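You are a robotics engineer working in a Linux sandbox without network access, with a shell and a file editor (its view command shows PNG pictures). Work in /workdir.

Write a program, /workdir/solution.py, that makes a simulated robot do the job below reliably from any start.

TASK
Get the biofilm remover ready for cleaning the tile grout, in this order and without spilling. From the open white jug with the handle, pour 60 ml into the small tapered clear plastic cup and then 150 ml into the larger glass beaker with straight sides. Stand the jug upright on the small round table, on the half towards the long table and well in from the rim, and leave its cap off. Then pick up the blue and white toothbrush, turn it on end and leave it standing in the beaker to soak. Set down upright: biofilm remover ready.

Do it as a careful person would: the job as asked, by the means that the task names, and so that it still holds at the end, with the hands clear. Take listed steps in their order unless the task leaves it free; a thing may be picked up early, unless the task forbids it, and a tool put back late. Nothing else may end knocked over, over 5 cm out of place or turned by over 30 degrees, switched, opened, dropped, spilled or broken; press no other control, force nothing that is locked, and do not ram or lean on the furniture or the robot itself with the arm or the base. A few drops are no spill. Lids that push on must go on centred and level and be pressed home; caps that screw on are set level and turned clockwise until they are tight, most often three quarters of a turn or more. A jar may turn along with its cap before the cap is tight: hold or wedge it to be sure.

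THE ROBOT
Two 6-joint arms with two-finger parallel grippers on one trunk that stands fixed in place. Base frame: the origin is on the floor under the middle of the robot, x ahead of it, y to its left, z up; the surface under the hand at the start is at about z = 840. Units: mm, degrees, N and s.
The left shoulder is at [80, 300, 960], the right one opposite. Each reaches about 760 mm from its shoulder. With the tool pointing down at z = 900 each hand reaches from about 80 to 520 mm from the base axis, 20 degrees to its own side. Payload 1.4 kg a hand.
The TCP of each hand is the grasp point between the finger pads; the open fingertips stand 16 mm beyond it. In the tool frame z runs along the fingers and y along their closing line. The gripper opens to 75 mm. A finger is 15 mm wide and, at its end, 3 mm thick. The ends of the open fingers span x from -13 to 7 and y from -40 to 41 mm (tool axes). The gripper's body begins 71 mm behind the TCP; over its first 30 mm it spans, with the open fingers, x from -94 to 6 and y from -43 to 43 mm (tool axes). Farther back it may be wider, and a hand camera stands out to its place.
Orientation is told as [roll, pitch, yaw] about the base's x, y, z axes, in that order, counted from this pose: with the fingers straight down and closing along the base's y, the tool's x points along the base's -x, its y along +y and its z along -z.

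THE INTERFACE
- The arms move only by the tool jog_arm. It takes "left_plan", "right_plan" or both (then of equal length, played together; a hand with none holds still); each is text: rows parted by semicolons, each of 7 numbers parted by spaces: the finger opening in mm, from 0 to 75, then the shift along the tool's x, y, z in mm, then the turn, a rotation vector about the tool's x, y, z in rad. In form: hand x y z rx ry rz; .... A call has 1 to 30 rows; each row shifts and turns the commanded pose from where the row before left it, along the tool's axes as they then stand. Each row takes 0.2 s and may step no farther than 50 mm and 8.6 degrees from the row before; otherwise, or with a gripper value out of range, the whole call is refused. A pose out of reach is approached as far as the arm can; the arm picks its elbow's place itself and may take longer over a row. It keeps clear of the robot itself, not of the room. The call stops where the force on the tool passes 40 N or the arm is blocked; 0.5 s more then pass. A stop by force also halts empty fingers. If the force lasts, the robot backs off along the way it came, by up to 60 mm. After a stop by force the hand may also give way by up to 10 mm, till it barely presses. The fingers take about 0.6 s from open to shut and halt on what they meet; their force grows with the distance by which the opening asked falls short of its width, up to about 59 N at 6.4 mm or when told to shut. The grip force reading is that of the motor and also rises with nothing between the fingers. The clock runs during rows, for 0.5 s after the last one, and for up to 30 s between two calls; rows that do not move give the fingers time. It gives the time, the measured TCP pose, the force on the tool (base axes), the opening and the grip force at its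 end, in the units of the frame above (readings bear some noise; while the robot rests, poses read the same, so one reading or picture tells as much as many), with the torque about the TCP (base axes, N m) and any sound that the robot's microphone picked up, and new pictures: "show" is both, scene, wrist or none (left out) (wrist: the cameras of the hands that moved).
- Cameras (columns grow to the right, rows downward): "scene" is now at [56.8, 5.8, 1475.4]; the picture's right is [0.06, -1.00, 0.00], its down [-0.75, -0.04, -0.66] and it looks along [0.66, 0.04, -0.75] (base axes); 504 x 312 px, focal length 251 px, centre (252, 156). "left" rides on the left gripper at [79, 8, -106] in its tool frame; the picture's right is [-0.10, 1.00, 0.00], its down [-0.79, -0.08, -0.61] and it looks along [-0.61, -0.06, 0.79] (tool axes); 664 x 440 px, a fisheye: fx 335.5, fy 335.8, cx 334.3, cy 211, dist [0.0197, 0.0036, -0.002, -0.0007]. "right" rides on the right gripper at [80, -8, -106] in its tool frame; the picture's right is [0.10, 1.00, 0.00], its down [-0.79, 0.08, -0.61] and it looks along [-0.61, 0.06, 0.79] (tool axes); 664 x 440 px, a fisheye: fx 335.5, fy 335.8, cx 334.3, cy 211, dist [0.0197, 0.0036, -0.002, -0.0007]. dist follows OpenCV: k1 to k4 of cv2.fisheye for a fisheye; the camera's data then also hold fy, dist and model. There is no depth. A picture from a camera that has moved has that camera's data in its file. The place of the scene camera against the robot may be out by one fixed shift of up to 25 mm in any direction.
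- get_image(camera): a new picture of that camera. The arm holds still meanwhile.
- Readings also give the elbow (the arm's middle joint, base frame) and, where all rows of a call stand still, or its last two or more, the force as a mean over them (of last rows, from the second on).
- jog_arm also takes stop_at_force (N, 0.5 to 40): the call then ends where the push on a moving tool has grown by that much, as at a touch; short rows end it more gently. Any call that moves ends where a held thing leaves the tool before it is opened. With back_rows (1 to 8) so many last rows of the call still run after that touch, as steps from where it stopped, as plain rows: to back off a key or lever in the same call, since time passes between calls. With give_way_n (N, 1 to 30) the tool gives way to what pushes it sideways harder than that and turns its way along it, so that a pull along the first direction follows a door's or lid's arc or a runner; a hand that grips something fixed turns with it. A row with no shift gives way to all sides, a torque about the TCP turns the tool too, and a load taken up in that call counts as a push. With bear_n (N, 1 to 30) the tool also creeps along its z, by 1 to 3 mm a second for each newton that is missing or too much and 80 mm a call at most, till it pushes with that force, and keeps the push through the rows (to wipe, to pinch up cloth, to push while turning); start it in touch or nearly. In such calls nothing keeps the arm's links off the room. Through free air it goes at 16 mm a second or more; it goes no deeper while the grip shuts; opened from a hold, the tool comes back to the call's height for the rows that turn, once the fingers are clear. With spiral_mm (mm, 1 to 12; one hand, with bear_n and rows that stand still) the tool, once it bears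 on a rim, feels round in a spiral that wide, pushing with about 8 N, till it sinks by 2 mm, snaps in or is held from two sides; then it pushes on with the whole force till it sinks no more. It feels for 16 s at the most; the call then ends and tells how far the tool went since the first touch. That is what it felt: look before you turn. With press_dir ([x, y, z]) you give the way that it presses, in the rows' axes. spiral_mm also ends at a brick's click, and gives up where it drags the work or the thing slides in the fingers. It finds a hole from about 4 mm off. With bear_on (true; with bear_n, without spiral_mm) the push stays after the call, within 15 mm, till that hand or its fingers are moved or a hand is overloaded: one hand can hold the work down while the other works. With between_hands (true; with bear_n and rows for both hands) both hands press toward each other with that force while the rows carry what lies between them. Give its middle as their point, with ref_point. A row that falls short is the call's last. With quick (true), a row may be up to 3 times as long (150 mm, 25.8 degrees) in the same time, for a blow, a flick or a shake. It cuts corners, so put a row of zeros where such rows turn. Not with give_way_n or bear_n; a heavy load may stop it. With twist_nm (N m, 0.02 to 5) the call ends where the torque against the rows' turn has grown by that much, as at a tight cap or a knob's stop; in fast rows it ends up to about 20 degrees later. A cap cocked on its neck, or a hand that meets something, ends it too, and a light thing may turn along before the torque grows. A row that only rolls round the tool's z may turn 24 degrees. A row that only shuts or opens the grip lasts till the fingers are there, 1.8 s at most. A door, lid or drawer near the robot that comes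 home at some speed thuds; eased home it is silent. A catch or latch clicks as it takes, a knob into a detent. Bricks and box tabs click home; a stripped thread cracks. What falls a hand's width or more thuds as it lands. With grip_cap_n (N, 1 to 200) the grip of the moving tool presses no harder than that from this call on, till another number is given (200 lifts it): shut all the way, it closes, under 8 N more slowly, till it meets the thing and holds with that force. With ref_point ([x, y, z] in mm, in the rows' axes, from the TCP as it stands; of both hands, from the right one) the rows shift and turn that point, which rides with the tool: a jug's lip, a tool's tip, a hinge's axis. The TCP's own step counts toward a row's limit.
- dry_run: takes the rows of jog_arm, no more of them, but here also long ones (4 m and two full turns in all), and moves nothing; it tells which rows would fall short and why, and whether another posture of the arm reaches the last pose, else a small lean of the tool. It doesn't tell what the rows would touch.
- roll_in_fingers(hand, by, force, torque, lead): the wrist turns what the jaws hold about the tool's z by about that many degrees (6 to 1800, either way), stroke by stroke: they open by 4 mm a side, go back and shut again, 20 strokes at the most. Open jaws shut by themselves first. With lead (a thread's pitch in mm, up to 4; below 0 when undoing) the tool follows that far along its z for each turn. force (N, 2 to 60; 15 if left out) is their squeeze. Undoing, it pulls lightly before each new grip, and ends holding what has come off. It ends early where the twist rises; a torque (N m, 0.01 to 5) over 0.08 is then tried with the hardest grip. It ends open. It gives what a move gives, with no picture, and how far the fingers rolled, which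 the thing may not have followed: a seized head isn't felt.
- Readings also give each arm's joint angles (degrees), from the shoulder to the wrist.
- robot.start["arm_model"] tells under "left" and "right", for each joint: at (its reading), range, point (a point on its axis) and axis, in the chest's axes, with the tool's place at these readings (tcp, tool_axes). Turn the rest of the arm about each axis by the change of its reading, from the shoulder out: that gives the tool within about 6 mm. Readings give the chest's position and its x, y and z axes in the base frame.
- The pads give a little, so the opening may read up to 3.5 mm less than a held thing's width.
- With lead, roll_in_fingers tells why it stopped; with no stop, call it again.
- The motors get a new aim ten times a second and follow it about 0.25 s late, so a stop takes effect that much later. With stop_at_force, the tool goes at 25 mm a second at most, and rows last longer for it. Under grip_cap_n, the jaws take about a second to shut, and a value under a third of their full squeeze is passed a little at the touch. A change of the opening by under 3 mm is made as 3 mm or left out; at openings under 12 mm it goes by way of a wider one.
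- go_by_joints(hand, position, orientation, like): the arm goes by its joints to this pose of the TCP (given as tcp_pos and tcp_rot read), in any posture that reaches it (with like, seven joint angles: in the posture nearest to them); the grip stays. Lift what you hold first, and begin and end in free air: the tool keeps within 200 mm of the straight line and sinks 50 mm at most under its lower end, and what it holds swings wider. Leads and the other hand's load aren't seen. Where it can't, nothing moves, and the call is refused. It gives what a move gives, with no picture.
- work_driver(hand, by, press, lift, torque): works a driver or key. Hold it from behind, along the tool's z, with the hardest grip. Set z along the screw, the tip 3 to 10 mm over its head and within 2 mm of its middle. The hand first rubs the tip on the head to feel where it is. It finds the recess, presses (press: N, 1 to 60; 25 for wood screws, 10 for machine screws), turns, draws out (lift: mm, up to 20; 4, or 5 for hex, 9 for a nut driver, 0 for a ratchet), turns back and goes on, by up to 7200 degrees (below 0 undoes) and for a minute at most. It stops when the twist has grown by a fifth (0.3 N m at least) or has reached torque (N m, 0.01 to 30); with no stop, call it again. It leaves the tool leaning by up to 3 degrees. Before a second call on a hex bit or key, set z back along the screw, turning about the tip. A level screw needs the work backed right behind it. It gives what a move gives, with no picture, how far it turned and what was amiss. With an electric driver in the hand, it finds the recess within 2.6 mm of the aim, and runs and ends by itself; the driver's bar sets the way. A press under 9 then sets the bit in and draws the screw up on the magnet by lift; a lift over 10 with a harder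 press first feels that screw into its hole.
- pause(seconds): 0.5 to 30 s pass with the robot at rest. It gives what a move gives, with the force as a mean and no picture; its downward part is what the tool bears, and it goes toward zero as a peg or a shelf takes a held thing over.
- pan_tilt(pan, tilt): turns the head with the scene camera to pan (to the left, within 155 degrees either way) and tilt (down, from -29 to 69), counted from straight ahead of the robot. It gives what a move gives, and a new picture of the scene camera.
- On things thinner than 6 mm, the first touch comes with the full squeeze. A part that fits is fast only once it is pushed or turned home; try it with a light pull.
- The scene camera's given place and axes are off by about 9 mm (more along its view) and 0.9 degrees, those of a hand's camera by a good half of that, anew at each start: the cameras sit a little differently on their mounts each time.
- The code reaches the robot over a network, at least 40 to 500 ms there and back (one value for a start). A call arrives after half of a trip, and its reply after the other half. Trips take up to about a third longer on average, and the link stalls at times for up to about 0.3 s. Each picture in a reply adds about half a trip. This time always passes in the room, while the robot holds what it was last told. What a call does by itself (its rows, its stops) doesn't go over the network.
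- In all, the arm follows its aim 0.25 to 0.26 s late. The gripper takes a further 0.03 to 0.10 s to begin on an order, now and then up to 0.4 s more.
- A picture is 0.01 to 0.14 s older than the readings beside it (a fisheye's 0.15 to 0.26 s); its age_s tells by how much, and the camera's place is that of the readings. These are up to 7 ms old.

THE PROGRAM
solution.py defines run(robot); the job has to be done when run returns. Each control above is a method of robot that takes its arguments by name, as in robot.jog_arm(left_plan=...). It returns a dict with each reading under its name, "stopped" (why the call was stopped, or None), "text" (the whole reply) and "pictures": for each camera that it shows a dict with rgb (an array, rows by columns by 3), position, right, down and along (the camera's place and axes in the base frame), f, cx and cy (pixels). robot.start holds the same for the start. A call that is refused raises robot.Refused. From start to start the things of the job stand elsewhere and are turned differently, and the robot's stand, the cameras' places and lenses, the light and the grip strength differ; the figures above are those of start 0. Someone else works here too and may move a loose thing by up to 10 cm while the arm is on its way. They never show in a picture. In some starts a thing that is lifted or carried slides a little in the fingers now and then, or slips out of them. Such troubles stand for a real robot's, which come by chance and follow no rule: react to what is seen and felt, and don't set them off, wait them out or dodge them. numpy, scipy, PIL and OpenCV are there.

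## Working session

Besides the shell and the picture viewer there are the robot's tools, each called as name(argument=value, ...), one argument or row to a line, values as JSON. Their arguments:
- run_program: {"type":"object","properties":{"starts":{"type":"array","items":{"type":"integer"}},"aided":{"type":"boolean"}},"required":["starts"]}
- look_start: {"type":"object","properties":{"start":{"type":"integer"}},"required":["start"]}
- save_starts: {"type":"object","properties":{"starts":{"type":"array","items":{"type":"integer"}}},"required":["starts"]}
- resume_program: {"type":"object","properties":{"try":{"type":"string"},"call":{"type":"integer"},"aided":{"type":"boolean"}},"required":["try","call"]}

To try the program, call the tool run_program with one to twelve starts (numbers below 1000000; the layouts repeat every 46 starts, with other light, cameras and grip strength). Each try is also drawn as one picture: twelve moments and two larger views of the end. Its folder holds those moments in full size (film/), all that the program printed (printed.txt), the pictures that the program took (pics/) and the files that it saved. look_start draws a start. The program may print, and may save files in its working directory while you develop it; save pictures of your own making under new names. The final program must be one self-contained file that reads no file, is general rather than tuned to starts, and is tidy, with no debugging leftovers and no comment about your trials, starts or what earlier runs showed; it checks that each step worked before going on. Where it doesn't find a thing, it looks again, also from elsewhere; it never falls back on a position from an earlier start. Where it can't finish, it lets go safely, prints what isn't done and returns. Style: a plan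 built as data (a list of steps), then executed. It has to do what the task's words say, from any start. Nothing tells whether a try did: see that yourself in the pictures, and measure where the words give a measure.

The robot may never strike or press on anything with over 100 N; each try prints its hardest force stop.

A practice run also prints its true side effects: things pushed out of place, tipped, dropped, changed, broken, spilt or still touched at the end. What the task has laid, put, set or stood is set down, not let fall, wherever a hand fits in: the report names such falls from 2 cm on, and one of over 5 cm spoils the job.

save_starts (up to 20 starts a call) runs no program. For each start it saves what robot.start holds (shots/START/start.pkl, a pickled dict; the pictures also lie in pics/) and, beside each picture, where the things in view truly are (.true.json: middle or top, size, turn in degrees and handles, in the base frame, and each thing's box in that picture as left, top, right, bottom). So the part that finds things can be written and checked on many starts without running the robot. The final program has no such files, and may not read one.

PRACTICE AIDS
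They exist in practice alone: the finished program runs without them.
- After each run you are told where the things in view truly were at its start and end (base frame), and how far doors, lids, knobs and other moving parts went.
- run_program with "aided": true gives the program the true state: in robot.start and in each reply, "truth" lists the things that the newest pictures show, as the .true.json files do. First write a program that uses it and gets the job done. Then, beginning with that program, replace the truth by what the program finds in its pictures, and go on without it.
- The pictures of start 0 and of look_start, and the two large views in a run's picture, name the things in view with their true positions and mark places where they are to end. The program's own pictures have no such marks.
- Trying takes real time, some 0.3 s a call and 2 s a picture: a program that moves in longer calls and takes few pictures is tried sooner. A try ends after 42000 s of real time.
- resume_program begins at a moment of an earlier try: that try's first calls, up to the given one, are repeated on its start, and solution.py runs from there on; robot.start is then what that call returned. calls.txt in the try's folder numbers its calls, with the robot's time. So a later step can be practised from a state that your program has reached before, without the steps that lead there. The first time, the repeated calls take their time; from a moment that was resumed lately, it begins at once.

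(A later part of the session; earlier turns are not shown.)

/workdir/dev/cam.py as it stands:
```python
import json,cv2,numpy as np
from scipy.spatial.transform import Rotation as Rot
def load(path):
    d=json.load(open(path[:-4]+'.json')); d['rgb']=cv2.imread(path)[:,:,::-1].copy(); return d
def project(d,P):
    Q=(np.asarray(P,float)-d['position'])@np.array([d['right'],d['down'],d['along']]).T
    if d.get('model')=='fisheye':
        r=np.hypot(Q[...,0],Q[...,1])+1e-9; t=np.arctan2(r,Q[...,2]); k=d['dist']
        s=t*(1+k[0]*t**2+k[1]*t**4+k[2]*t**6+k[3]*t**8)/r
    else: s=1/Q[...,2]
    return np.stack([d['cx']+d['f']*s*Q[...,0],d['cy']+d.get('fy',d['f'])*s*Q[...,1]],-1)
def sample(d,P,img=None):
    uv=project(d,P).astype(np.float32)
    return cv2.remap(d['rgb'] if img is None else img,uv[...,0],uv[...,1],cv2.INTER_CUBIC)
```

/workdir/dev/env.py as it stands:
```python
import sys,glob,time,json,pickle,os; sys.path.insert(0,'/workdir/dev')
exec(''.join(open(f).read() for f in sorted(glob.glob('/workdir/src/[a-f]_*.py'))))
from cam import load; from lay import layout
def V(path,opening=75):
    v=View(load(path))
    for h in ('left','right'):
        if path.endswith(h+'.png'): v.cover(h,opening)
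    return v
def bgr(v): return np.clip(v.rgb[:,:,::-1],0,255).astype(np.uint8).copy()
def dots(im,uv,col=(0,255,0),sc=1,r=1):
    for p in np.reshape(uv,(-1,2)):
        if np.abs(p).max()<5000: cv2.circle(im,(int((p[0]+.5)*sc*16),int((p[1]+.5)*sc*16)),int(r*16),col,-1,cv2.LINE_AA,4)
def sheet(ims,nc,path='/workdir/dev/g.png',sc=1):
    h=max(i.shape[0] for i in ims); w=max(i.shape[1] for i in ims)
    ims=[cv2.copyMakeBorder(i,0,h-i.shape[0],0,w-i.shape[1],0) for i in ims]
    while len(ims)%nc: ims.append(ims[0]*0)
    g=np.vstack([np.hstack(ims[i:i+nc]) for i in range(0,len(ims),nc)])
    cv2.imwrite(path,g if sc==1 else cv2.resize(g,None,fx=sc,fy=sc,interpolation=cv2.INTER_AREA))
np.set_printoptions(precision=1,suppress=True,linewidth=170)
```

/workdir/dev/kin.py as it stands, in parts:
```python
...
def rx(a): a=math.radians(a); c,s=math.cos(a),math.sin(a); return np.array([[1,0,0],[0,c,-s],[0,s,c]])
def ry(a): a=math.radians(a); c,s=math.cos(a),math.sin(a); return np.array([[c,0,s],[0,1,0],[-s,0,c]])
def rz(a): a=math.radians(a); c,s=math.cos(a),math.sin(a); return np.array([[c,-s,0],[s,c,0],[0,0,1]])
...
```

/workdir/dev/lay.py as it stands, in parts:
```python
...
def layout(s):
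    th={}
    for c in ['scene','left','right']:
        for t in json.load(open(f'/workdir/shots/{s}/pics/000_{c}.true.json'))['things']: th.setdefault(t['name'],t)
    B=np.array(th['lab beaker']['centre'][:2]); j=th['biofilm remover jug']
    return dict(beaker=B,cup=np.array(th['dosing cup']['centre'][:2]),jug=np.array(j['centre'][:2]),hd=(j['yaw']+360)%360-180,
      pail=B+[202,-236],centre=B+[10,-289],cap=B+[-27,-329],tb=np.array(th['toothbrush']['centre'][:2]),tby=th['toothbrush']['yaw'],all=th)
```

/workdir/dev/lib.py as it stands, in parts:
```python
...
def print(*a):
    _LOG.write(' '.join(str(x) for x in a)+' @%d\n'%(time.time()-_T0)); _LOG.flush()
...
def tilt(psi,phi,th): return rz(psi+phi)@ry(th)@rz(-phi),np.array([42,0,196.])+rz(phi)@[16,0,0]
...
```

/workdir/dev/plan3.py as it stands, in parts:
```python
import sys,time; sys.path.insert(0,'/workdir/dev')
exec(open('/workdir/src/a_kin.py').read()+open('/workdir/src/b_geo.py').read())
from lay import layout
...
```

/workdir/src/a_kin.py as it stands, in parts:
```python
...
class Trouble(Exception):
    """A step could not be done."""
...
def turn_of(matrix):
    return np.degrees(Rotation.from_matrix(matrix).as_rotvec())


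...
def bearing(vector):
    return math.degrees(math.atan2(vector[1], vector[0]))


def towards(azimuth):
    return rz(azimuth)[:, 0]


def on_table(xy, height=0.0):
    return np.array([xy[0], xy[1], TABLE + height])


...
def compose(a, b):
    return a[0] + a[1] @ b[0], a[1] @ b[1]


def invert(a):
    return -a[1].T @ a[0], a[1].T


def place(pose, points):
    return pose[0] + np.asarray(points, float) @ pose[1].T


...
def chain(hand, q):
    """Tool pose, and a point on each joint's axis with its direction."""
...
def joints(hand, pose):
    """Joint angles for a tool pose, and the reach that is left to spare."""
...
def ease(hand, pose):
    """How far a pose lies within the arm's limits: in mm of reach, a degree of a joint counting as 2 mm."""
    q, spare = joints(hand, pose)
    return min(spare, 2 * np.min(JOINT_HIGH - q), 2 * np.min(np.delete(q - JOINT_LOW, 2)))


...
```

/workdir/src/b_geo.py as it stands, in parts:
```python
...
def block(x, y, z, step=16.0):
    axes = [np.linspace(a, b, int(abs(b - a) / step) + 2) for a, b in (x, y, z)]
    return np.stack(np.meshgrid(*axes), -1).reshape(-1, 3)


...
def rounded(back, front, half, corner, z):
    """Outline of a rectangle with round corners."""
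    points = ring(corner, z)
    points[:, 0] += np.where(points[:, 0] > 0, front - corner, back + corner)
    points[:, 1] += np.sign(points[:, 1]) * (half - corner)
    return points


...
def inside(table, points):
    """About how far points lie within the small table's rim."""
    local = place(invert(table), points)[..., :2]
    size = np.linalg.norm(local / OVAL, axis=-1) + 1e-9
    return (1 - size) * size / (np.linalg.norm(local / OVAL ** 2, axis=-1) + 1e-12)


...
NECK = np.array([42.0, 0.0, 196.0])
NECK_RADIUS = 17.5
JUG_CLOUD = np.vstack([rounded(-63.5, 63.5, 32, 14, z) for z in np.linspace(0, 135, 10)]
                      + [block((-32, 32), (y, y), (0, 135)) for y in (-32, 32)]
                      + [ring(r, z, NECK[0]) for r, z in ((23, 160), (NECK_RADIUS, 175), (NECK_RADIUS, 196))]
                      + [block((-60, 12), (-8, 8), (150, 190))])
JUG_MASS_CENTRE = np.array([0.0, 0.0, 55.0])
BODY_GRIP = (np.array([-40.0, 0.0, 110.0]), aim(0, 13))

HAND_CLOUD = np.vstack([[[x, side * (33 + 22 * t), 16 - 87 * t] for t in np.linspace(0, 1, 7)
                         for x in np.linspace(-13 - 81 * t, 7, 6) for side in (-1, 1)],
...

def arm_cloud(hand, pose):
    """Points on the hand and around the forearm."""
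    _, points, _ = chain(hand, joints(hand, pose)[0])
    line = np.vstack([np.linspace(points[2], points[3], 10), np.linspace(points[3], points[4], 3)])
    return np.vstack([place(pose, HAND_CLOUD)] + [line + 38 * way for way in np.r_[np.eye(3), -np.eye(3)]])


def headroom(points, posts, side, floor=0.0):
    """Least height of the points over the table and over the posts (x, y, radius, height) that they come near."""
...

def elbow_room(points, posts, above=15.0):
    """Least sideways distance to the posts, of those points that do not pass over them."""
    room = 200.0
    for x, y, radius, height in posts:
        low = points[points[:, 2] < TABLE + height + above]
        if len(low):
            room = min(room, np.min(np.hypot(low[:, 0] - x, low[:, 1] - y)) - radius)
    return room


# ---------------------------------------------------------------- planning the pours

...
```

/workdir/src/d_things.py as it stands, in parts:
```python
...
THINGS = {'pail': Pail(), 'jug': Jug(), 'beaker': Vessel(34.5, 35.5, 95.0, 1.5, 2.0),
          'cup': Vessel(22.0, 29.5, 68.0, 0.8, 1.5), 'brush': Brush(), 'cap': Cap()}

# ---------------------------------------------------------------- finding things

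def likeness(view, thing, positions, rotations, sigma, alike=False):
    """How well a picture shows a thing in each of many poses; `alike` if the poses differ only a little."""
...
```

```bash
cd /workdir; python3 - <<'E'
g=open('src/b_geo.py').read()
a=g.index('# ---------------------------------------------------------------- planning the pours')
shapes=g[:a]
shapes=shapes.replace("BODY_GRIP = (np.array([-40.0, 0.0, 110.0]), aim(0, 13))\n","JUG_FOOT = rounded(-63.5, 63.5, 32, 14, 0.0)\nJUG_FOOT = np.vstack([JUG_FOOT, block((-32, 32), (-32, 32), (0, 0), 21)])\nBRUSH_CLOUD = np.c_[np.linspace(-95, 95, 12), np.zeros(12), np.full(12, 5.0)]\n")
b=shapes.index('def elbow_room')
shapes=shapes[:b]+'''def room(points, posts):
    """Least distance of the points from the posts, sideways or above."""
    posts = np.reshape(posts, (-1, 4))
    beside = np.hypot(points[:, :1] - posts[:, 0], points[:, 1:2] - posts[:, 1]) - posts[:, 2]
    return np.min(np.maximum(beside, points[:, 2:] - TABLE - posts[:, 3]), initial=300.0)


def shifted(pose, by):
    return pose[0] + by, pose[1]


def heading_of(pose):
    return bearing(pose[1][:, 0])


def radial(point):
    """Azimuth of a point as seen from the right shoulder."""
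    return bearing(point[:2] - ARM_BASE['right'][:2])
'''
open('src/b_geo.py','w').write(shapes)
E
cat > src/e_plan.py <<'E'


# ---------------------------------------------------------------- planning: free moves and looks

PARK = {'left': (np.array([300.0, 380.0, 1030.0]), aim(15, 80)),
        'right': (np.array([250.0, -520.0, 1030.0]), aim(-48, 80))}


def joint_line(hand, start, goal):
    """Poses, each a short step from the last, on the way along which all joints turn evenly."""
    first, last = joints(hand, start)[0], joints(hand, goal)[0]
    coarse = [chain(hand, q)[0] for q in np.linspace(first, last, 9)]
    steps = max(max(np.linalg.norm(b[0] - a[0]) / 36, np.linalg.norm(turn_of(a[1].T @ b[1])) / 6.5)
                for a, b in zip(coarse, coarse[1:]))
    return [chain(hand, q)[0] for q in np.linspace(first, last, int(8 * steps) + 2)[1:]]


def plan_travel(hand, start, goal, posts, other, carried=np.zeros((0, 3))):
    """Poses of a way that keeps the arm and what it carries off the table, the posts and the other arm."""
    tree = cKDTree(other)

    def clearance(pose):
        cloud = np.vstack([arm_cloud(hand, pose), place(pose, carried)])
        return min(room(cloud, posts), cloud[:, 2].min() - TABLE,
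                   tree.query(cloud, distance_upper_bound=60)[0].min() - 15)

    def drawn_in(pose, back, up):
        return shifted(pose, up * UP + back * towards(bearing(ARM_BASE[hand] - pose[0])))

    routes = [[]]
    for back, up in ((50, 50), (110, 30), (50, 140), (150, 110), (220, 60)):
        first, last = drawn_in(start, back, up), drawn_in(goal, back, up)
        routes += [[first], [last], [first, last]]
    routes += [route[:1] + [PARK[hand]] + route[1:] for route in routes if len(route) != 1]
    wanted, best = min(25.0, clearance(start) - 2, clearance(goal) - 2), (0.0, None)
    for route in routes:
        if all(ease(hand, pose) > 3 for pose in route):
            stops = [start] + route + [goal]
            way = [pose for a, b in zip(stops, stops[1:]) for pose in joint_line(hand, a, b)]
            least = min(clearance(pose) for pose in way)
            if least >= wanted:
                return way
            best = max(best, (least, way), key=lambda one: one[0])
    if best[1] is None:
        raise Trouble('the %s arm has no clear way' % hand)
    return best[1]


def camera_at(hand, spot, azimuth, dip):
    """Tool pose that puts the hand's camera on a spot."""
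    rot = aim(azimuth, dip)
    return spot - rot @ CAMERA_ON_TOOL[hand], rot


def plan_look(hand, target, azimuth, distance, slope, posts):
    """A pose whose camera sees a point from as near as may be to an azimuth, a distance and a slope."""
    options = [(abs(aside) + farther / 3 + 1.5 * abs(steeper) + 0.6 * abs(askew), aside, farther, steeper, askew)
               for aside in range(-60, 61, 10) for farther in range(0, 301, 25)
               for steeper in (-16, -8, 0, 8) for askew in (-20, 0, 20)]
    for _, aside, farther, steeper, askew in sorted(options):
        sight = aim(azimuth + aside, slope + steeper)[:, 2]
        pose = camera_at(hand, target - (distance + farther) * sight, azimuth + aside + askew, slope + steeper + 21)
        if ease(hand, pose) > 12:
            cloud = arm_cloud(hand, pose)
            if min(room(cloud, posts), cloud[:, 2].min() - TABLE) > 40:
                return pose
    raise Trouble('the %s hand has no place to look from' % hand)


# ---------------------------------------------------------------- planning: taking the jug

def body_grip(depth):
    """The tool in the jug's frame, across the body from behind, so far ahead of the jug's back."""
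    return np.array([depth - 63.5, 0.0, 110.0]), aim(0, 13)


def neck_grip(azimuth, dip):
    return NECK - 7 * UP - 3 * towards(azimuth), aim(azimuth, dip)


def can_take(jug, grip, posts, spare=12.0):
    """Whether the right hand can go in and out behind the jug, and lift it."""
    poses = [shifted(compose(jug, grip), -back * jug[1][:, 0]) for back in (0, 45, 90)]
    return (min(ease('right', pose) for pose in poses + [shifted(poses[0], 70 * UP)]) > spare
            and min(room(place(pose, HAND_CLOUD), posts) for pose in poses) > 10)


def plan_twist(jug, posts, table):
    """One stroke that turns the standing jug by its neck, its back towards the right arm: grip and jug poses."""
    heading, found = heading_of(jug), []
    slides = [np.zeros(3)] + [far * towards(way) for far in (12, 24) for way in range(0, 360, 45)]
    for sense in (-1, 1):
        need = max(25.0, (sense * (radial(jug[0]) - heading)) % 360 - 35)
        angles = np.arange(0, need + 4, 4)

        def swept(slide):
            return [(jug[0] + slide * min(1.0, angle / 50), rz(heading + sense * angle)) for angle in angles]

        def crowding(slide):
            feet = np.vstack([place(pose, JUG_FOOT) for pose in swept(slide)[2::2]])
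            return 8 * max(0.0, 16 - min(room(feet, posts), inside(table, feet).min())) + np.linalg.norm(slide)

        slide = min(slides, key=crowding)
        way, crowded = swept(slide), crowding(slide)
        for dip in (38, 28):
            for azimuth in range(-170, 181, 10):
                grip, count = neck_grip(azimuth, dip), 0
                first = compose(jug, grip)
                poses = [shifted(first, -60 * first[1][:, 2])] + [compose(pose, grip) for pose in way]
                while (count < len(poses) and ease('right', poses[count]) > 14
                       and room(place(poses[count], HAND_CLOUD), posts) > 20):
                    count += 1
                if count > 5:
                    left = angles[-1] - angles[count - 2]
                    beside_handle = max(0.0, 50 - abs(abs(azimuth) - 90)) * (0.3 if dip > 30 else 0.7)
                    found.append((left + 15 * (left > 15) + 0.3 * need + crowded + beside_handle + 5 * (dip < 30),
                                  grip, way[:count - 1]))
    if not found:
        raise Trouble('the jug cannot be reached by its neck')
    return min(found, key=lambda one: one[0])[1:]


def plan_stand(grip, posts, table):
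    """Poses for the jug on the small table's half towards the long table, the best first."""
    spots = place(table, block((-60, 170), (-160, 170), (0, 0), 12)[::2])
    found = []
    for spot in spots[inside(table, spots) > 90]:
        ahead = place(invert(table), spot)[0]
        for heading in radial(spot) + np.arange(-60, 81, 10):
            jug = (spot, rz(heading))
            foot = place(jug, JUG_FOOT)
            free = min(room(foot, posts), inside(table, foot).min() - 25)
            if free > 12:
                found.append((1.5 * max(0, 32 - free) + max(0, 20 - ahead) + 0.1 * abs(heading - radial(spot)), jug))
    return [jug for _, jug in sorted(found, key=lambda one: one[0]) if can_take(jug, grip, posts)]


# ---------------------------------------------------------------- planning: the pours

TILT_ALIGN, TILT_READY, TILT_MOST = 42.0, 57.0, 92.0


class Stance:
    """The jug by the place of its lip, its heading, the side that it tips to (from the spout) and its tilt."""

    def __init__(self, lip, heading, side, tilt):
        self.lip, self.heading, self.side, self.tilt = np.array(lip, float), heading, side, tilt

    def but(self, **changes):
        return Stance(**{**vars(self), **changes})

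    def toward(self, other, share):
        return Stance(**{k: v + share * (getattr(other, k) - v) for k, v in vars(self).items()})

    def pose(self):
        rot = rz(self.heading + self.side) @ ry(self.tilt) @ rz(-self.side)
        return self.lip - rot @ lip_on_jug(self.side), rot

    def raised(self, by):
        return self.but(lip=self.lip + by * UP)


def lip_on_jug(side):
    return NECK + NECK_RADIUS * towards(side)


def upright(jug, side):
    """The stance of an upright jug."""
    return Stance(place(jug, lip_on_jug(side)), heading_of(jug), side, 0.0)


def load_cloud(grip):
    return np.vstack([JUG_CLOUD, place(grip, HAND_CLOUD)])


def by_height(posts):
    """The posts that the jug is lifted over, and those that it has to go round."""
    return [post for post in posts if post[3] <= 150], [post for post in posts if post[3] > 150]


def pouring_stance(vessel, heading, side, tilt, cloud, posts, margin=18.0):
    """The lowest stance with the lip over a vessel (x, y, radius, height)."""
    lip = on_table(vessel, vessel[3] + 32) - 7 * towards(heading + side)
    stance = Stance(lip, heading, side, tilt)
    return stance.raised(max(0.0, margin - headroom(place(stance.pose(), cloud), by_height(posts)[0], 12, 10.0)))


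def plan_pour(vessel, grip, posts):
    """Cost, heading and side of the pours that clear everything, the lowest and roomiest first."""
    cloud, tall = load_cloud(grip), by_height(posts)[1]
    ahead, found = radial(on_table(vessel)), []
    for side in (90, 80, 70, -90, -80, -70):
        for heading in ahead + np.arange(-52, 53, 4):
            stances = [pouring_stance(vessel, heading, side, tilt, cloud, posts) for tilt in (TILT_READY, 72, 88)]
            spare = min(ease('right', compose(s.pose(), grip)) for s in stances)
            free = min(room(place(s.pose(), cloud), tall) for s in stances)
            if spare > 6 and free > 12:
                found.append((stances[1].lip[2] - TABLE + 0.5 * (90 - abs(side)) + 25 * (side < 0) + max(0, 35 - free)
                              + max(0, 20 - spare) + 0.2 * abs(heading - ahead), heading, side))
    return sorted(found)


def plan_carry(start, goal, grip, posts, margin=30.0):
    """Stances from one to another, lifted so that the whole way between them is clear; None if there is no way."""
    cloud, (low, tall) = load_cloud(grip), by_height(posts)
    legs = int(max(np.linalg.norm((goal.lip - start.lip)[:2]) / 90, abs(goal.heading - start.heading) / 25,
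                   abs(goal.tilt - start.tilt) / 22)) + 1
    for detour in (0, 30, 60, 90, 120):
        fine = []
        for share in np.linspace(0, 1, 4 * legs + 1):
            stance = start.toward(goal, share)
            stance = stance.but(lip=stance.lip - detour * math.sin(math.pi * share) * towards(radial(stance.lip)))
            fine.append(stance.raised(TABLE - place(stance.pose(), cloud)[:, 2].min()))
        lifts = [margin - headroom(place(s.pose(), cloud), low, 20, 10.0) for s in fine]
        way = [fine[k].raised(max(lifts[max(0, k - 4):k + 5])) for k in range(0, len(fine), 4)]
        between = [way[k // 4].toward(way[min(legs, k // 4 + 1)], k % 4 / 4) for k in range(1, len(fine))]
        if (min(room(place(s.pose(), cloud), tall) for s in between) > 10
                and min(ease('right', compose(s.pose(), grip)) for s in way) > 2):
            return way
    return None


def plan_watch(vessel, busy, posts, height):
    """A pose for the left hand from which it sees a vessel from the side, clear of the busy points."""
    tree = cKDTree(busy)
    others = [post for post in posts if post[3] > 40 and np.hypot(post[0] - vessel[0], post[1] - vessel[1]) > 1]
    options = []
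    for azimuth in range(85, 200, 5):
        hidden = 0.0
        for x, y, radius, _ in others:
            along, across = (rz(-azimuth) @ [x - vessel[0], y - vessel[1], 0])[:2]
            if 0 < along < 220:
                hidden = max(hidden, min(1.0, (radius + vessel[2] + 6 - abs(across)) / (2 * vessel[2])))
        for distance in range(220, 470, 20):
            for askew in (-24, 0, 24):
                options.append((distance + 260 * hidden + 0.5 * abs(askew), azimuth, distance, askew))
    for _, azimuth, distance, askew in sorted(options):
        pose = camera_at('left', on_table(vessel, height) + distance * towards(azimuth), azimuth + 180 + askew, 22)
        if ease('left', pose) > 10:
            cloud = arm_cloud('left', pose)
            if room(cloud, posts) > 25 and tree.query(cloud, distance_upper_bound=45)[0].min() > 40:
                return pose
    raise Trouble('the left hand has no place to watch from')


# ---------------------------------------------------------------- planning: the toothbrush

def brush_grip(azimuth, dip, lean=0.0):
    """The tool in the toothbrush's frame, on the blue grip, with the fingertips just on the table."""
    rot = rx(lean) @ aim(azimuth, dip)
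    tips = np.array([[7.0, 0.0, 16.0], [-13.0, 0.0, 16.0]]) @ rot.T
    return np.array([-38.0, 0.0, 0.0]) - tips[np.argmin(tips[:, 2])], rot


# With the first grips the hand can stand the brush head down; with the others it can only move it on the table.
UPENDING_GRIPS = [brush_grip(180, dip, lean) for lean in (0, 7, -7, 13, -13) for dip in (98, 91)]
MOVING_GRIPS = [brush_grip(azimuth, dip) for dip in (62, 55, 48, 42, 36) for azimuth in (180, 0)]


def first_grip(brush, grips, posts, spare):
    """The first of the grips with which the right hand can come down on the toothbrush and lift it."""
    for grip in grips:
        pose = compose(brush, grip)
        if (ease('right', pose) > spare and ease('right', shifted(pose, 45 * UP)) > spare / 2
                and room(place(pose, hand_cloud(BRUSH_OPENING)), posts) > 8):
            return grip
    return None


def plan_relay(grip, posts, table):
    """A place to lay the held toothbrush from which it can be taken with an upending grip."""
    spots = place(table, block((-340, 200), (-240, 240), (0, 0), 20)[::2])
    spots = spots[(inside(table, spots) > 30) & (np.linalg.norm((spots - ARM_BASE['right'])[:, :2], axis=1) < 580)]
    found = []
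    for spot in spots:
        for heading in range(0, 360, 15):
            brush = (spot, rz(heading))
            cloud = place(brush, BRUSH_CLOUD)
            free = min(room(cloud, posts), inside(table, cloud).min())
            if free > 25 and first_grip(brush, [grip], posts, 16) is not None:
                for rank, second in enumerate(UPENDING_GRIPS[::2]):
                    if first_grip(brush, [second], posts, 16) is not None:
                        spare = min(ease('right', compose(brush, g)) for g in (grip, second))
                        found.append((5 * rank + max(0, 40 - spare) + 0.5 * max(0, 55 - free), brush))
                        break
    if not found:
        raise Trouble('there is no place to lay the toothbrush for a new grip')
    return min(found, key=lambda one: one[0])[1]


def head_down(tip, azimuth, lean):
    """The toothbrush's pose with the tip of its head at a point, its handle leaning along an azimuth."""
    rot = rz(azimuth) @ ry(90 + lean) @ rx(180)
    return tip - rot @ [95.0, 0.0, 4.0], rot


def plan_dip(beaker, grip, posts):
    """The azimuth from which the hand has most room to lower the toothbrush into the beaker."""
    found = []
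    for azimuth in radial(beaker) + np.arange(-50, 51, 5):
        poses = [compose(head_down(beaker + high * UP, azimuth, lean), grip)
                 for high, lean in ((120, 0), (50, 0), (0, 0), (0, 10))]
        poses.append(shifted(poses[-1], -70 * towards(azimuth)))
        spare = min(ease('right', pose) for pose in poses)
        free = min(room(place(pose, hand_cloud(BRUSH_OPENING)), posts) for pose in poses)
        found.append((min(spare, 25) + min(free, 35) - 100 * (min(spare, free) < 4), azimuth))
    value, azimuth = max(found)
    if value < 0:
        raise Trouble('the hand cannot reach over the beaker')
    return azimuth
E
python3 - <<'E'
g=open('/workdir/src/b_geo.py').read()
a=g.index('HAND_CLOUD = '); b=g.index('def arm_cloud')
g=g[:a]+'''HAND_BODY = np.vstack([block((-94, 7), (-52, 52), (-101, -71), 24), block((-78, -10), (-34, 34), (-240, -101), 24),
                       block((7, 60), (-12, 12), (-118, -98), 24), block((60, 100), (-22, 22), (-126, -90), 24)])
WIDE_OPEN, NECK_OPENING, BRUSH_OPENING = 75.0, 52.0, 38.0


def hand_cloud(opening):
    """Points on the fingers, the gripper's body and its camera, in the tool's frame."""
    fingers = [[x, side * (opening / 2 + 3 + 19 * t), 16 - 87 * t] for t in np.linspace(0, 1, 7)
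               for x in np.linspace(-13 - 81 * t, 7, 6) for side in (-1, 1)]
    return np.vstack([fingers, HAND_BODY])


HAND_CLOUD = hand_cloud(64.0)


'''+g[b:]
g=g.replace("(12, 5.0)]\n\n","(12, 5.0)]\n")
open('/workdir/src/b_geo.py','w').write(g)
E
cat > dev/plan4.py <<'E'
exec(open('/workdir/dev/env.py').read())
def world(s):
    L=layout(s); T=(on_table(L['beaker']+[72,-228]),rz(45))
    P={'pail':(on_table(L['pail']),rz(0)),'jug':(on_table(L['jug']),rz(L['hd'])),'beaker':(on_table(L['beaker']),rz(0)),'cup':(on_table(L['cup']),rz(0)),'brush':(on_table(L['tb']),rz(L['tby'])),'cap':(on_table(L['cap']),rz(0))}
    return L,T,P
def posts_of(P,*wo): return [(*place(p,[x,0,0])[:2],r,h) for n,p in P.items() if n not in wo for x,r,h in THINGS[n].posts]
if __name__=='__main__':
  for s in map(int,sys.argv[1:]):
    t=time.time(); L,T,P=world(s); out='%2d hd %4.0f'%(s,L['hd']); po=posts_of(P,'jug')
    costs={d:[ (lambda o:o[0] if o else (999,0,0))(plan_pour(posts_of({k:P[k]})[0],body_grip(d),po)) for k in('cup','beaker')] for d in(48,36,24)}
    d=min(costs,key=lambda d:costs[d][0][0]+.5*costs[d][1][0]-.6*d); grip=body_grip(d)
    out+=' cost %s d%d side %d'%([int(costs[k][0][0]) for k in costs],d,costs[d][0][2])
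    for k in range(4):
        if can_take(P['jug'],grip,po): break
        g,way=plan_twist(P['jug'],po,T); P['jug']=way[-1]
        out+=' tw(rho %.0f dip %.0f ->%.0f sl %.0f rm %.0f)'%(bearing(g[1][:,2]),-np.degrees(np.arcsin(g[1][2,2])),heading_of(way[-1]),np.linalg.norm(way[-1][0]-way[0][0]),min(room(place(w,JUG_FOOT),po) for w in way))
    t1=time.time(); st=plan_stand(grip,po,T); j=st[0]; P['jug']=j
    out+=' | stand %s hd %.0f free %.0f n%d %.1fs'%(place(invert(T),j[0])[:2].round(),heading_of(j),room(place(j,JUG_FOOT),po),len(st),time.time()-t1)
    po=posts_of(P,'brush'); t1=time.time()
    g=first_grip(P['brush'],UPENDING_GRIPS,po,8)
    if g is None:
        g=first_grip(P['brush'],MOVING_GRIPS,po,10)
        if g is None: print(out,'NO BRUSH GRIP'); continue
        out+=' | move az %.0f dip %.0f'%(bearing(g[1][:,2]),-np.degrees(np.arcsin(g[1][2,2])))
        try: P['brush']=plan_relay(g,po,T)
        except Trouble as e: print(out,e); continue
        out+=' to %s %.0f'%(P['brush'][0][:2].round(),heading_of(P['brush'])); g=first_grip(P['brush'],UPENDING_GRIPS,po,8)
    out+=' up#%d %.1fs'%([i for i,x in enumerate(UPENDING_GRIPS) if x is g][0],time.time()-t1)
    try: out+=' dip az %.0f'%plan_dip(P['beaker'][0],g,po)
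    except Trouble as e: out+=' '+str(e)
    print(out,'%.1fs'%(time.time()-t),flush=True)
E
(python3 dev/plan4.py $(seq 0 22) > /tmp/a.txt 2>&1 &) ; python3 dev/plan4.py $(seq 23 45) > /tmp/b.txt 2>&1; sleep 5; cat /tmp/a.txt /tmp/b.txt
```

```text
 0 hd  164 cost [133, 129, 121] d48 side 70 tw(rho -90 dip 28 ->60 sl 0 rm 22) | stand [20. 99.] hd -2 free 33 n972 1.4s | move az 180 dip 62 to [ 514. -307.] -90 up#0 0.6s dip az 36 3.3s
 1 hd -162 cost [113, 108, 108] d48 side 80 tw(rho -130 dip 38 ->94 sl 12 rm 19) tw(rho -40 dip 38 ->50 sl 0 rm 26) | stand [20. 99.] hd -22 free 29 n819 1.2s | move az 180 dip 62 to [ 514. -307.] -90 up#0 0.6s dip az 26 3.4s
 2 hd -177 cost [183, 182, 177] d48 side -80 tw(rho -120 dip 38 ->99 sl 24 rm 14) tw(rho -50 dip 38 ->47 sl 0 rm 35) | stand [20. 99.] hd 14 free 38 n1003 1.2s | move az 180 dip 55 to [ 508. -302.] 90 up#0 0.3s dip az 36 3.0s
 3 hd  172 cost [107, 107, 107] d48 side 90 tw(rho -110 dip 28 ->96 sl 0 rm 47) tw(rho -50 dip 28 ->48 sl 0 rm 42) | stand [ 9. 88.] hd -25 free 30 n590 0.8s | move az 180 dip 48 to [ 544. -266.] -90 up#2 0.2s dip az 38 2.1s
 4 hd   71 cost [116, 116, 116] d48 side 90 | stand [  9. 135.] hd 76 free 27 n535 1.0s NO BRUSH GRIP
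 5 hd   30 cost [119, 119, 117] d48 side 70 | stand [20. 88.] hd -23 free 26 n605 1.0s | move az 180 dip 36 to [ 487. -253.] -90 up#0 0.5s dip az 36 2.6s
 6 hd   39 cost [183, 181, 175] d48 side -80 | stand [20. 99.] hd 14 free 38 n1028 1.2s | move az 180 dip 55 to [ 508. -302.] 90 up#0 0.3s dip az 36 2.6s
 7 hd  -70 cost [109, 109, 109] d48 side 90 tw(rho 50 dip 38 ->-18 sl 0 rm 28) | stand [-3. 88.] hd -34 free 28 n554 0.9s | move az 180 dip 36 to [ 487. -253.] -90 up#0 0.4s dip az 36 2.2s
 8 hd -130 cost [172, 169, 168] d48 side -70 tw(rho 100 dip 38 ->-70 sl 0 rm 28) tw(rho 40 dip 28 ->-38 sl 0 rm 21) | stand [20. 99.] hd 12 free 37 n923 0.9s | move az 0 dip 55 to [ 514. -378.] -90 up#0 0.4s dip az 35 2.5s
 9 hd  145 cost [202, 192, 183] d24 side -80 tw(rho -80 dip 28 ->85 sl 12 rm 12) tw(rho -40 dip 28 ->61 sl 0 rm 28) | stand [20. 99.] hd 20 free 40 n969 1.4s | move az 180 dip 55 to [ 495. -245.] -90 up#0 0.4s dip az 42 3.2s
10 hd  -47 cost [114, 114, 114] d48 side 80 tw(rho 30 dip 38 ->-11 sl 0 rm 20) | stand [ 9. 40.] hd 59 free 13 n206 0.6s | move az 180 dip 55 to [ 487. -237.] 105 up#0 0.3s dip az 56 2.2s
11 hd    7 cost [124, 123, 118] d48 side 90 | stand [  9. 135.] hd 68 free 21 n524 0.8s | move az 0 dip 62 to [ 558. -280.] 75 up#0 0.2s dip az 8 1.8s
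12 hd   33 cost [120, 120, 120] d48 side 90 | stand [  9. 135.] hd 81 free 27 n648 0.7s NO BRUSH GRIP
13 hd -135 cost [169, 157, 155] d36 side 80 tw(rho 110 dip 38 ->-83 sl 24 rm 21) tw(rho 50 dip 28 ->-19 sl 0 rm 23) | stand [20. 99.] hd 14 free 37 n752 1.0s | move az 0 dip 55 to [ 536. -329.] 75 up#0 0.3s dip az 36 2.4s
14 hd   85 cost [158, 156, 150] d48 side 80 tw(rho -40 dip 28 ->45 sl 0 rm 52) | stand [20. 99.] hd -26 free 36 n874 0.9s | move az 180 dip 36 to [ 522. -289.] -105 up#1 0.3s dip az 26 2.1s
15 hd  101 cost [147, 136, 133] d36 side 70 tw(rho -40 dip 28 ->49 sl 0 rm 17) | stand [20. 99.] hd -16 free 34 n869 0.8s | move az 180 dip 55 to [ 508. -302.] 90 up#0 0.3s dip az 31 2.1s
16 hd -140 cost [115, 111, 108] d48 side 80 tw(rho 90 dip 28 ->-40 sl 0 rm 27) | stand [20. 88.] hd -39 free 18 n411 0.6s | move az 0 dip 55 to [ 514. -378.] -90 up#0 0.4s dip az 35 1.8s
17 hd -137 cost [121, 121, 118] d48 side 70 tw(rho 90 dip 28 ->-33 sl 0 rm 23) | stand [20. 76.] hd -24 free 13 n396 0.7s | move az 0 dip 62 to [ 514. -334.] -75 up#0 0.4s dip az 41 2.4s
18 hd   43 cost [129, 129, 129] d48 side 90 | stand [  9. 123.] hd 80 free 32 n678 0.8s | move az 180 dip 36 to [ 487. -253.] -90 up#0 0.4s dip az 6 1.9s
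19 hd   19 cost [196, 193, 192] d48 side -80 | stand [ 20. 135.] hd 17 free 28 n865 0.9s NO BRUSH GRIP
20 hd   30 cost [166, 165, 157] d48 side 80 | stand [ 20. 135.] hd 21 free 29 n918 0.9s NO BRUSH GRIP
21 hd   60 cost [113, 109, 109] d48 side 80 | stand [-3. 88.] hd -24 free 32 n550 0.7s | move az 0 dip 62 to [ 514. -334.] -75 up#0 0.4s dip az 36 1.9s
22 hd  140 cost [118, 118, 118] d48 side 90 tw(rho -80 dip 38 ->44 sl 0 rm 26) | stand [-3. 88.] hd -51 free 31 n493 0.8s | move az 180 dip 36 to [ 487. -351.] 90 up#0 0.5s dip az 35 2.3s
23 hd   30 cost [152, 142, 137] d36 side 70 | stand [20. 99.] hd -12 free 33 n786 1.3s NO BRUSH GRIP
24 hd  -61 cost [118, 118, 114] d48 side 70 tw(rho 20 dip 38 ->-17 sl 0 rm 28) | stand [ 9. 99.] hd -42 free 27 n724 1.2s NO BRUSH GRIP
25 hd -113 cost [108, 108, 108] d48 side 90 tw(rho 80 dip 28 ->-13 sl 0 rm 19) | stand [ 9. 76.] hd -18 free 18 n520 1.1s | move az 0 dip 62 to [ 514. -264.] -75 up#0 0.5s dip az 41 2.9s
26 hd   89 cost [177, 174, 170] d48 side -70 tw(rho -50 dip 28 ->69 sl 0 rm 28) | stand [20. 99.] hd 18 free 39 n1082 1.5s | move az 180 dip 62 to [ 514. -307.] -90 up#0 0.6s dip az 41 3.3s
27 hd -115 cost [193, 189, 187] d48 side -80 tw(rho 80 dip 28 ->-19 sl 0 rm 34) | stand [ 20. 111.] hd 25 free 28 n697 0.8s | move az 0 dip 62 to [ 514. -264.] -75 up#0 0.4s dip az 36 2.4s
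28 hd  107 cost [125, 125, 125] d48 side 90 tw(rho -40 dip 38 ->51 sl 0 rm 33) | stand [ 20. 123.] hd 80 free 21 n636 0.8s | move az 180 dip 36 to [ 487. -253.] -90 up#0 0.4s dip az 6 2.2s
29 hd  -42 cost [119, 108, 108] d36 side 90 | stand [20. 88.] hd -25 free 26 n641 0.8s | move az 180 dip 48 to [ 544. -266.] -90 up#2 0.2s dip az 38 1.8s
30 hd  -31 cost [181, 174, 171] d48 side -70 | stand [20. 99.] hd 18 free 39 n1188 1.0s | move az 180 dip 62 to [ 514. -307.] -90 up#0 0.4s dip az 41 2.2s
31 hd -123 cost [106, 106, 106] d48 side 90 tw(rho 90 dip 38 ->-23 sl 24 rm 8) | stand [-14.  76.] hd -15 free 26 n442 1.1s | move az 180 dip 62 to [ 501. -293.] 90 up#0 0.6s dip az 46 2.8s
32 hd   12 cost [182, 173, 165] d24 side 80 | stand [ 20. 135.] hd 17 free 30 n860 1.4s NO BRUSH GRIP
33 hd   92 cost [183, 178, 174] d48 side -70 tw(rho -40 dip 28 ->48 sl 0 rm 60) | stand [20. 99.] hd 18 free 39 n1107 1.5s | move az 180 dip 62 to [ 514. -307.] -90 up#0 0.5s dip az 41 3.5s
34 hd  -78 cost [181, 174, 170] d48 side -80 tw(rho 40 dip 38 ->-18 sl 0 rm 37) | stand [135.  52.] hd 19 free 14 n365 0.7s up#6 0.0s dip az 81 1.7s
35 hd   46 cost [125, 117, 114] d36 side 80 | stand [20. 88.] hd -27 free 26 n549 0.9s | move az 180 dip 62 to [ 487. -237.] 105 up#0 0.4s dip az 36 2.2s
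36 hd  134 cost [181, 175, 170] d48 side -80 tw(rho -70 dip 28 ->50 sl 0 rm 25) | stand [20. 99.] hd 14 free 38 n912 1.0s | move az 0 dip 62 to [ 536. -329.] 75 up#0 0.4s dip az 36 2.4s
37 hd   22 cost [158, 151, 149] d36 side 80 | stand [20. 99.] hd -30 free 25 n614 0.8s | move az 0 dip 55 to [ 549. -299.] -75 up#0 0.3s dip az 27 2.0s
38 hd    7 cost [107, 107, 107] d48 side 90 | stand [20. 88.] hd -19 free 24 n755 1.4s | move az 0 dip 62 to [ 514. -378.] -90 up#0 0.5s dip az 35 2.8s
39 hd  168 cost [181, 177, 174] d48 side -70 tw(rho -100 dip 38 ->80 sl 0 rm 51) tw(rho -40 dip 38 ->48 sl 0 rm 51) | stand [20. 99.] hd 18 free 39 n1089 1.6s | move az 180 dip 62 to [ 514. -307.] -90 up#0 0.6s dip az 41 3.9s
40 hd   55 cost [110, 110, 110] d48 side 90 | stand [-3. 88.] hd -28 free 31 n626 0.7s | move az 180 dip 55 to [ 487. -237.] 105 up#0 0.4s dip az 36 1.9s
41 hd  -44 cost [106, 106, 106] d48 side 90 | stand [-2. 64.] hd -17 free 12 n302 0.8s | move az 180 dip 48 to [ 544. -266.] -90 up#2 0.2s dip az 38 1.9s
42 hd  -28 cost [185, 184, 179] d48 side -80 | stand [ 32. 135.] hd 17 free 31 n298 0.7s | move az 0 dip 42 to [ 536. -329.] -75 up#0 0.3s dip az 16 1.8s
43 hd   52 cost [107, 107, 107] d48 side 90 | stand [20. 76.] hd -28 free 14 n409 0.7s | move az 180 dip 55 to [ 508. -302.] 90 up#0 0.4s dip az 41 2.0s
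44 hd -162 cost [177, 172, 167] d48 side -70 tw(rho 130 dip 38 ->-74 sl 0 rm 49) tw(rho 50 dip 38 ->-18 sl 0 rm 48) | stand [20. 99.] hd 18 free 39 n1186 1.0s | move az 180 dip 62 to [ 514. -307.] -90 up#0 0.3s dip az 41 2.4s
45 hd   41 cost [110, 110, 110] d48 side 90 | stand [-14.  76.] hd -33 free 26 n350 0.6s NO BRUSH GRIP
```

```bash
cd /workdir; python3 - <<'E'
s=open('src/e_plan.py').read()
s=s.replace('''def brush_grip(azimuth, dip, lean=0.0):''','''def brush_grip(along, azimuth, dip, lean=0.0):''').replace("np.array([-38.0, 0.0, 0.0]) - tips","np.array([along, 0.0, 0.0]) - tips")
s=s.replace("brush_grip(180, dip, lean) for","brush_grip(-42, 180, dip, lean) for")
s=s.replace("MOVING_GRIPS = [brush_grip(azimuth, dip) for dip in (62, 55, 48, 42, 36) for azimuth in (180, 0)]","MOVING_GRIPS = [brush_grip(along, azimuth, dip) for dip in (62, 55, 48, 41, 34) for along in (-28, -10)\n                for azimuth in (180, 0)]")
a=s.index('def plan_stand'); b=s.index('# ---------------------------------------------------------------- planning: the pours')
s=s[:a]+'''def plan_stand(grip, posts, table, brush):
    """Poses for the jug on the small table's half towards the long table, the best first.

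    They keep away from the rim and from other things, and leave the hand room to take the toothbrush.
    """
    spots = place(table, block((-36, 170), (-150, 150), (0, 0), 12)[::2])
    others = [post for post in posts if post[3] > 30]
    grips = [g for g in UPENDING_GRIPS + MOVING_GRIPS if first_grip(brush, [g], others, 10) is not None][:6:5]
    hands = [place(compose(brush, g), hand_cloud(BRUSH_OPENING)) for g in grips]
    found = []
    for spot in spots[inside(table, spots) > 95]:
        ahead = place(invert(table), spot)[0]
        for heading in radial(spot) + np.arange(-70, 81, 10):
            jug = (spot, rz(heading))
            foot = place(jug, JUG_FOOT)
            free, rim = room(foot, posts), inside(table, foot).min()
            if free > 10 and rim > 45:
                handy = max([room(hand, posts_of('jug', jug)) for hand in hands], default=30.0)
                found.append((1.5 * max(0, 30 - free) + max(0, 15 - ahead) + 2 * max(0, -ahead) + 0.3 * max(0, 95 - rim)
                              + 1.5 * max(0, 22 - handy) + 0.1 * abs(heading - radial(spot)), jug))
    return (jug for _, jug in sorted(found, key=lambda one: one[0]) if can_take(jug, grip, posts))


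'''+s[b:]
open('src/e_plan.py','w').write(s)
s=open('src/d_things.py').read()
s=s.replace('''

# ---------------------------------------------------------------- finding things''','''

def posts_of(name, pose):
    return [(*place(pose, [x, 0, 0])[:2], radius, height) for x, radius, height in THINGS[name].posts]


# ---------------------------------------------------------------- finding things''')
open('src/d_things.py','w').write(s)
s=open('dev/plan4.py').read()
s=s.replace("def posts_of(P,*wo): return [(*place(p,[x,0,0])[:2],r,h) for n,p in P.items() if n not in wo for x,r,h in THINGS[n].posts]","def pp(P,*wo): return [q for n,p in P.items() if n not in wo for q in posts_of(n,p)]")
s=s.replace("posts_of(P,","pp(P,").replace("posts_of({k","pp({k").replace("st=plan_stand(grip,po,T); j=st[0]","st=[next(plan_stand(grip,po,T,P['brush']))]; j=st[0]")
open('dev/plan4.py','w').write(s)
E
(python3 dev/plan4.py $(seq 0 22) > /tmp/a.txt 2>&1 &) ; python3 dev/plan4.py $(seq 23 45) > /tmp/b.txt 2>&1; sleep 8; cat /tmp/a.txt /tmp/b.txt | sed 's/hd.*| stand/stand/'
```

```text
 0 stand [21. 92.] hd 8 free 28 n1 0.9s | move az 180 dip 62 to [ 514. -307.] -90 up#0 0.6s dip az 36 3.1s
 1 stand [10. 92.] hd -3 free 30 n1 0.5s | move az 180 dip 62 to [ 514. -307.] -90 up#0 0.4s dip az 36 2.1s
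 2 stand [21. 92.] hd 13 free 30 n1 0.9s | move az 180 dip 62 to [ 508. -302.] 90 up#0 0.4s dip az 41 3.0s
 3 stand [10. 92.] hd -5 free 24 n1 0.5s | move az 180 dip 55 to [ 531. -280.] -90 up#0 0.2s dip az 28 2.1s
 4 stand [ 21. 127.] hd 66 free 12 n1 0.5s | move az 180 dip 55 to [ 508. -302.] 90 up#0 0.3s dip az 6 1.6s
 5 stand [21. 92.] hd -32 free 28 n1 0.5s | move az 180 dip 48 to [ 501. -266.] -90 up#0 0.4s dip az 26 1.7s
 6 stand [21. 92.] hd 13 free 30 n1 0.6s | move az 180 dip 62 to [ 508. -302.] 90 up#0 0.3s dip az 41 1.6s
 7 stand [10. 81.] hd -24 free 17 n1 0.5s | move az 180 dip 62 to [ 514. -307.] -90 up#0 0.4s dip az 36 1.9s
 8 stand [44. 92.] hd 22 free 32 n1 0.6s | move az 0 dip 62 to [ 514. -378.] -90 up#0 0.4s dip az 40 1.9s
 9 stand [21. 92.] hd 20 free 33 n1 0.6s | move az 180 dip 55 to [ 495. -245.] -90 up#0 0.3s dip az 37 1.8s
10 stand [10. 46.] hd 49 free 10 n1 0.6s | move az 180 dip 62 to [ 487. -237.] 105 up#0 0.6s dip az 56 2.1s
11 stand [10. 81.] hd -26 free 17 n1 0.8s | move az 0 dip 62 to [ 558. -280.] 75 up#0 0.2s dip az 28 2.1s
12 stand [-2. 81.] hd -44 free 24 n1 0.6s | move az 180 dip 62 to [ 514. -307.] -90 up#0 0.5s dip az 36 1.9s
13 stand [21. 92.] hd 33 free 36 n1 0.7s | move az 0 dip 62 to [ 536. -329.] 75 up#0 0.3s dip az 46 1.9s
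14 stand [ 10. 104.] hd 34 free 30 n1 0.8s | move az 180 dip 62 to [ 508. -302.] 90 up#0 0.4s dip az 41 2.1s
15 stand [10. 92.] hd 3 free 31 n1 0.9s | move az 180 dip 62 to [ 508. -302.] 90 up#0 0.4s dip az 36 2.8s
16 stand [-2. 46.] hd 66 free 25 n1 0.8s | move az 0 dip 62 to [ 514. -378.] -90 up#0 0.6s dip az 65 3.0s
17 stand [10. 81.] hd -24 free 22 n1 0.8s | move az 0 dip 62 to [ 514. -334.] -75 up#0 0.6s dip az 36 3.0s
18 stand [ 21. 115.] hd 80 free 19 n1 0.8s | move az 180 dip 55 to [ 501. -293.] -90 up#0 0.6s dip az 11 2.7s
19 stand [ 10. 104.] hd 24 free 27 n1 0.5s | move az 180 dip 62 to [ 487. -237.] 105 up#0 0.3s dip az 36 1.7s
20 stand [ 10. 104.] hd 28 free 29 n1 0.5s | move az 180 dip 62 to [ 514. -307.] -90 up#0 0.3s dip az 36 1.5s
21 stand [10. 81.] hd -24 free 23 n1 0.5s | move az 0 dip 62 to [ 514. -334.] -75 up#0 0.4s dip az 36 1.6s
23 stand [21. 81.] hd 57 free 28 n1 0.8s | move az 180 dip 62 to [ 514. -307.] -90 up#0 0.5s dip az 56 2.4s
24 stand [10. 81.] hd -24 free 23 n1 0.8s | move az 180 dip 62 to [ 514. -307.] -90 up#0 0.5s dip az 36 2.6s
25 stand [-2. 81.] hd -18 free 26 n1 0.5s | move az 0 dip 62 to [ 514. -264.] -75 up#0 0.3s dip az 41 1.7s
26 stand [33. 92.] hd 18 free 30 n1 0.6s | move az 180 dip 62 to [ 514. -307.] -90 up#0 0.4s dip az 41 1.7s
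27 stand [10. 92.] hd 23 free 30 n1 0.5s | move az 0 dip 62 to [ 514. -264.] -75 up#0 0.3s dip az 41 1.7s
28 stand [ 21. 127.] hd 71 free 20 n1 0.5s | move az 180 dip 55 to [ 501. -293.] -90 up#0 0.4s dip az 6 1.8s
29 stand [10. 92.] hd -5 free 26 n1 0.5s | move az 180 dip 55 to [ 531. -280.] -90 up#0 0.2s dip az 28 1.5s
30 stand [21. 92.] hd 18 free 32 n1 0.6s | move az 180 dip 62 to [ 514. -307.] -90 up#0 0.4s dip az 41 1.8s
31 stand [10. 58.] hd 34 free 10 n1 0.5s | move az 180 dip 62 to [ 514. -307.] -90 up#0 0.4s dip az 56 1.8s
32 stand [ 10. 104.] hd 24 free 30 n1 0.5s | move az 180 dip 62 to [ 508. -302.] 90 up#0 0.3s dip az 36 1.6s
33 stand [21. 92.] hd 18 free 32 n1 0.6s | move az 180 dip 62 to [ 514. -307.] -90 up#0 0.4s dip az 41 1.8s
34 stand [124.  58.] hd 19 free 15 n1 0.5s up#6 0.0s dip az 81 1.4s
35 stand [10. 92.] hd -17 free 31 n1 0.5s | move az 180 dip 62 to [ 487. -237.] 105 up#0 0.3s dip az 31 1.6s
36 stand [21. 92.] hd 13 free 30 n1 0.7s | move az 0 dip 62 to [ 536. -329.] 75 up#0 0.4s dip az 41 1.9s
37 stand [21. 81.] hd -21 free 19 n1 0.6s | move az 0 dip 62 to [ 549. -299.] -75 up#0 0.3s dip az 37 1.7s
38 stand [10. 92.] hd -10 free 30 n1 0.5s | move az 0 dip 62 to [ 514. -378.] -90 up#0 0.3s dip az 35 1.6s
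39 stand [21. 92.] hd 18 free 32 n1 0.6s | move az 180 dip 62 to [ 514. -307.] -90 up#0 0.4s dip az 41 2.0s
40 stand [10. 81.] hd -28 free 21 n1 0.5s | move az 180 dip 62 to [ 487. -237.] 105 up#0 0.3s dip az 36 1.6s
41 stand [-2. 69.] hd -7 free 10 n1 0.6s | move az 180 dip 55 to [ 531. -280.] -90 up#0 0.2s dip az 28 1.7s
42 stand [21. 81.] hd 43 free 26 n1 0.5s | move az 0 dip 62 to [ 536. -329.] 75 up#0 0.3s dip az 51 1.5s
43 stand [10. 81.] hd -18 free 23 n1 0.5s | move az 180 dip 62 to [ 508. -302.] 90 up#0 0.3s dip az 36 1.5s
44 stand [21. 92.] hd 18 free 32 n1 0.6s | move az 180 dip 62 to [ 514. -307.] -90 up#0 0.4s dip az 41 2.0s
45 stand [-2. 69.] hd -23 free 14 n1 0.5s | move az 180 dip 48 to [ 495. -245.] -90 up#0 0.3s dip az 37 1.6s
```

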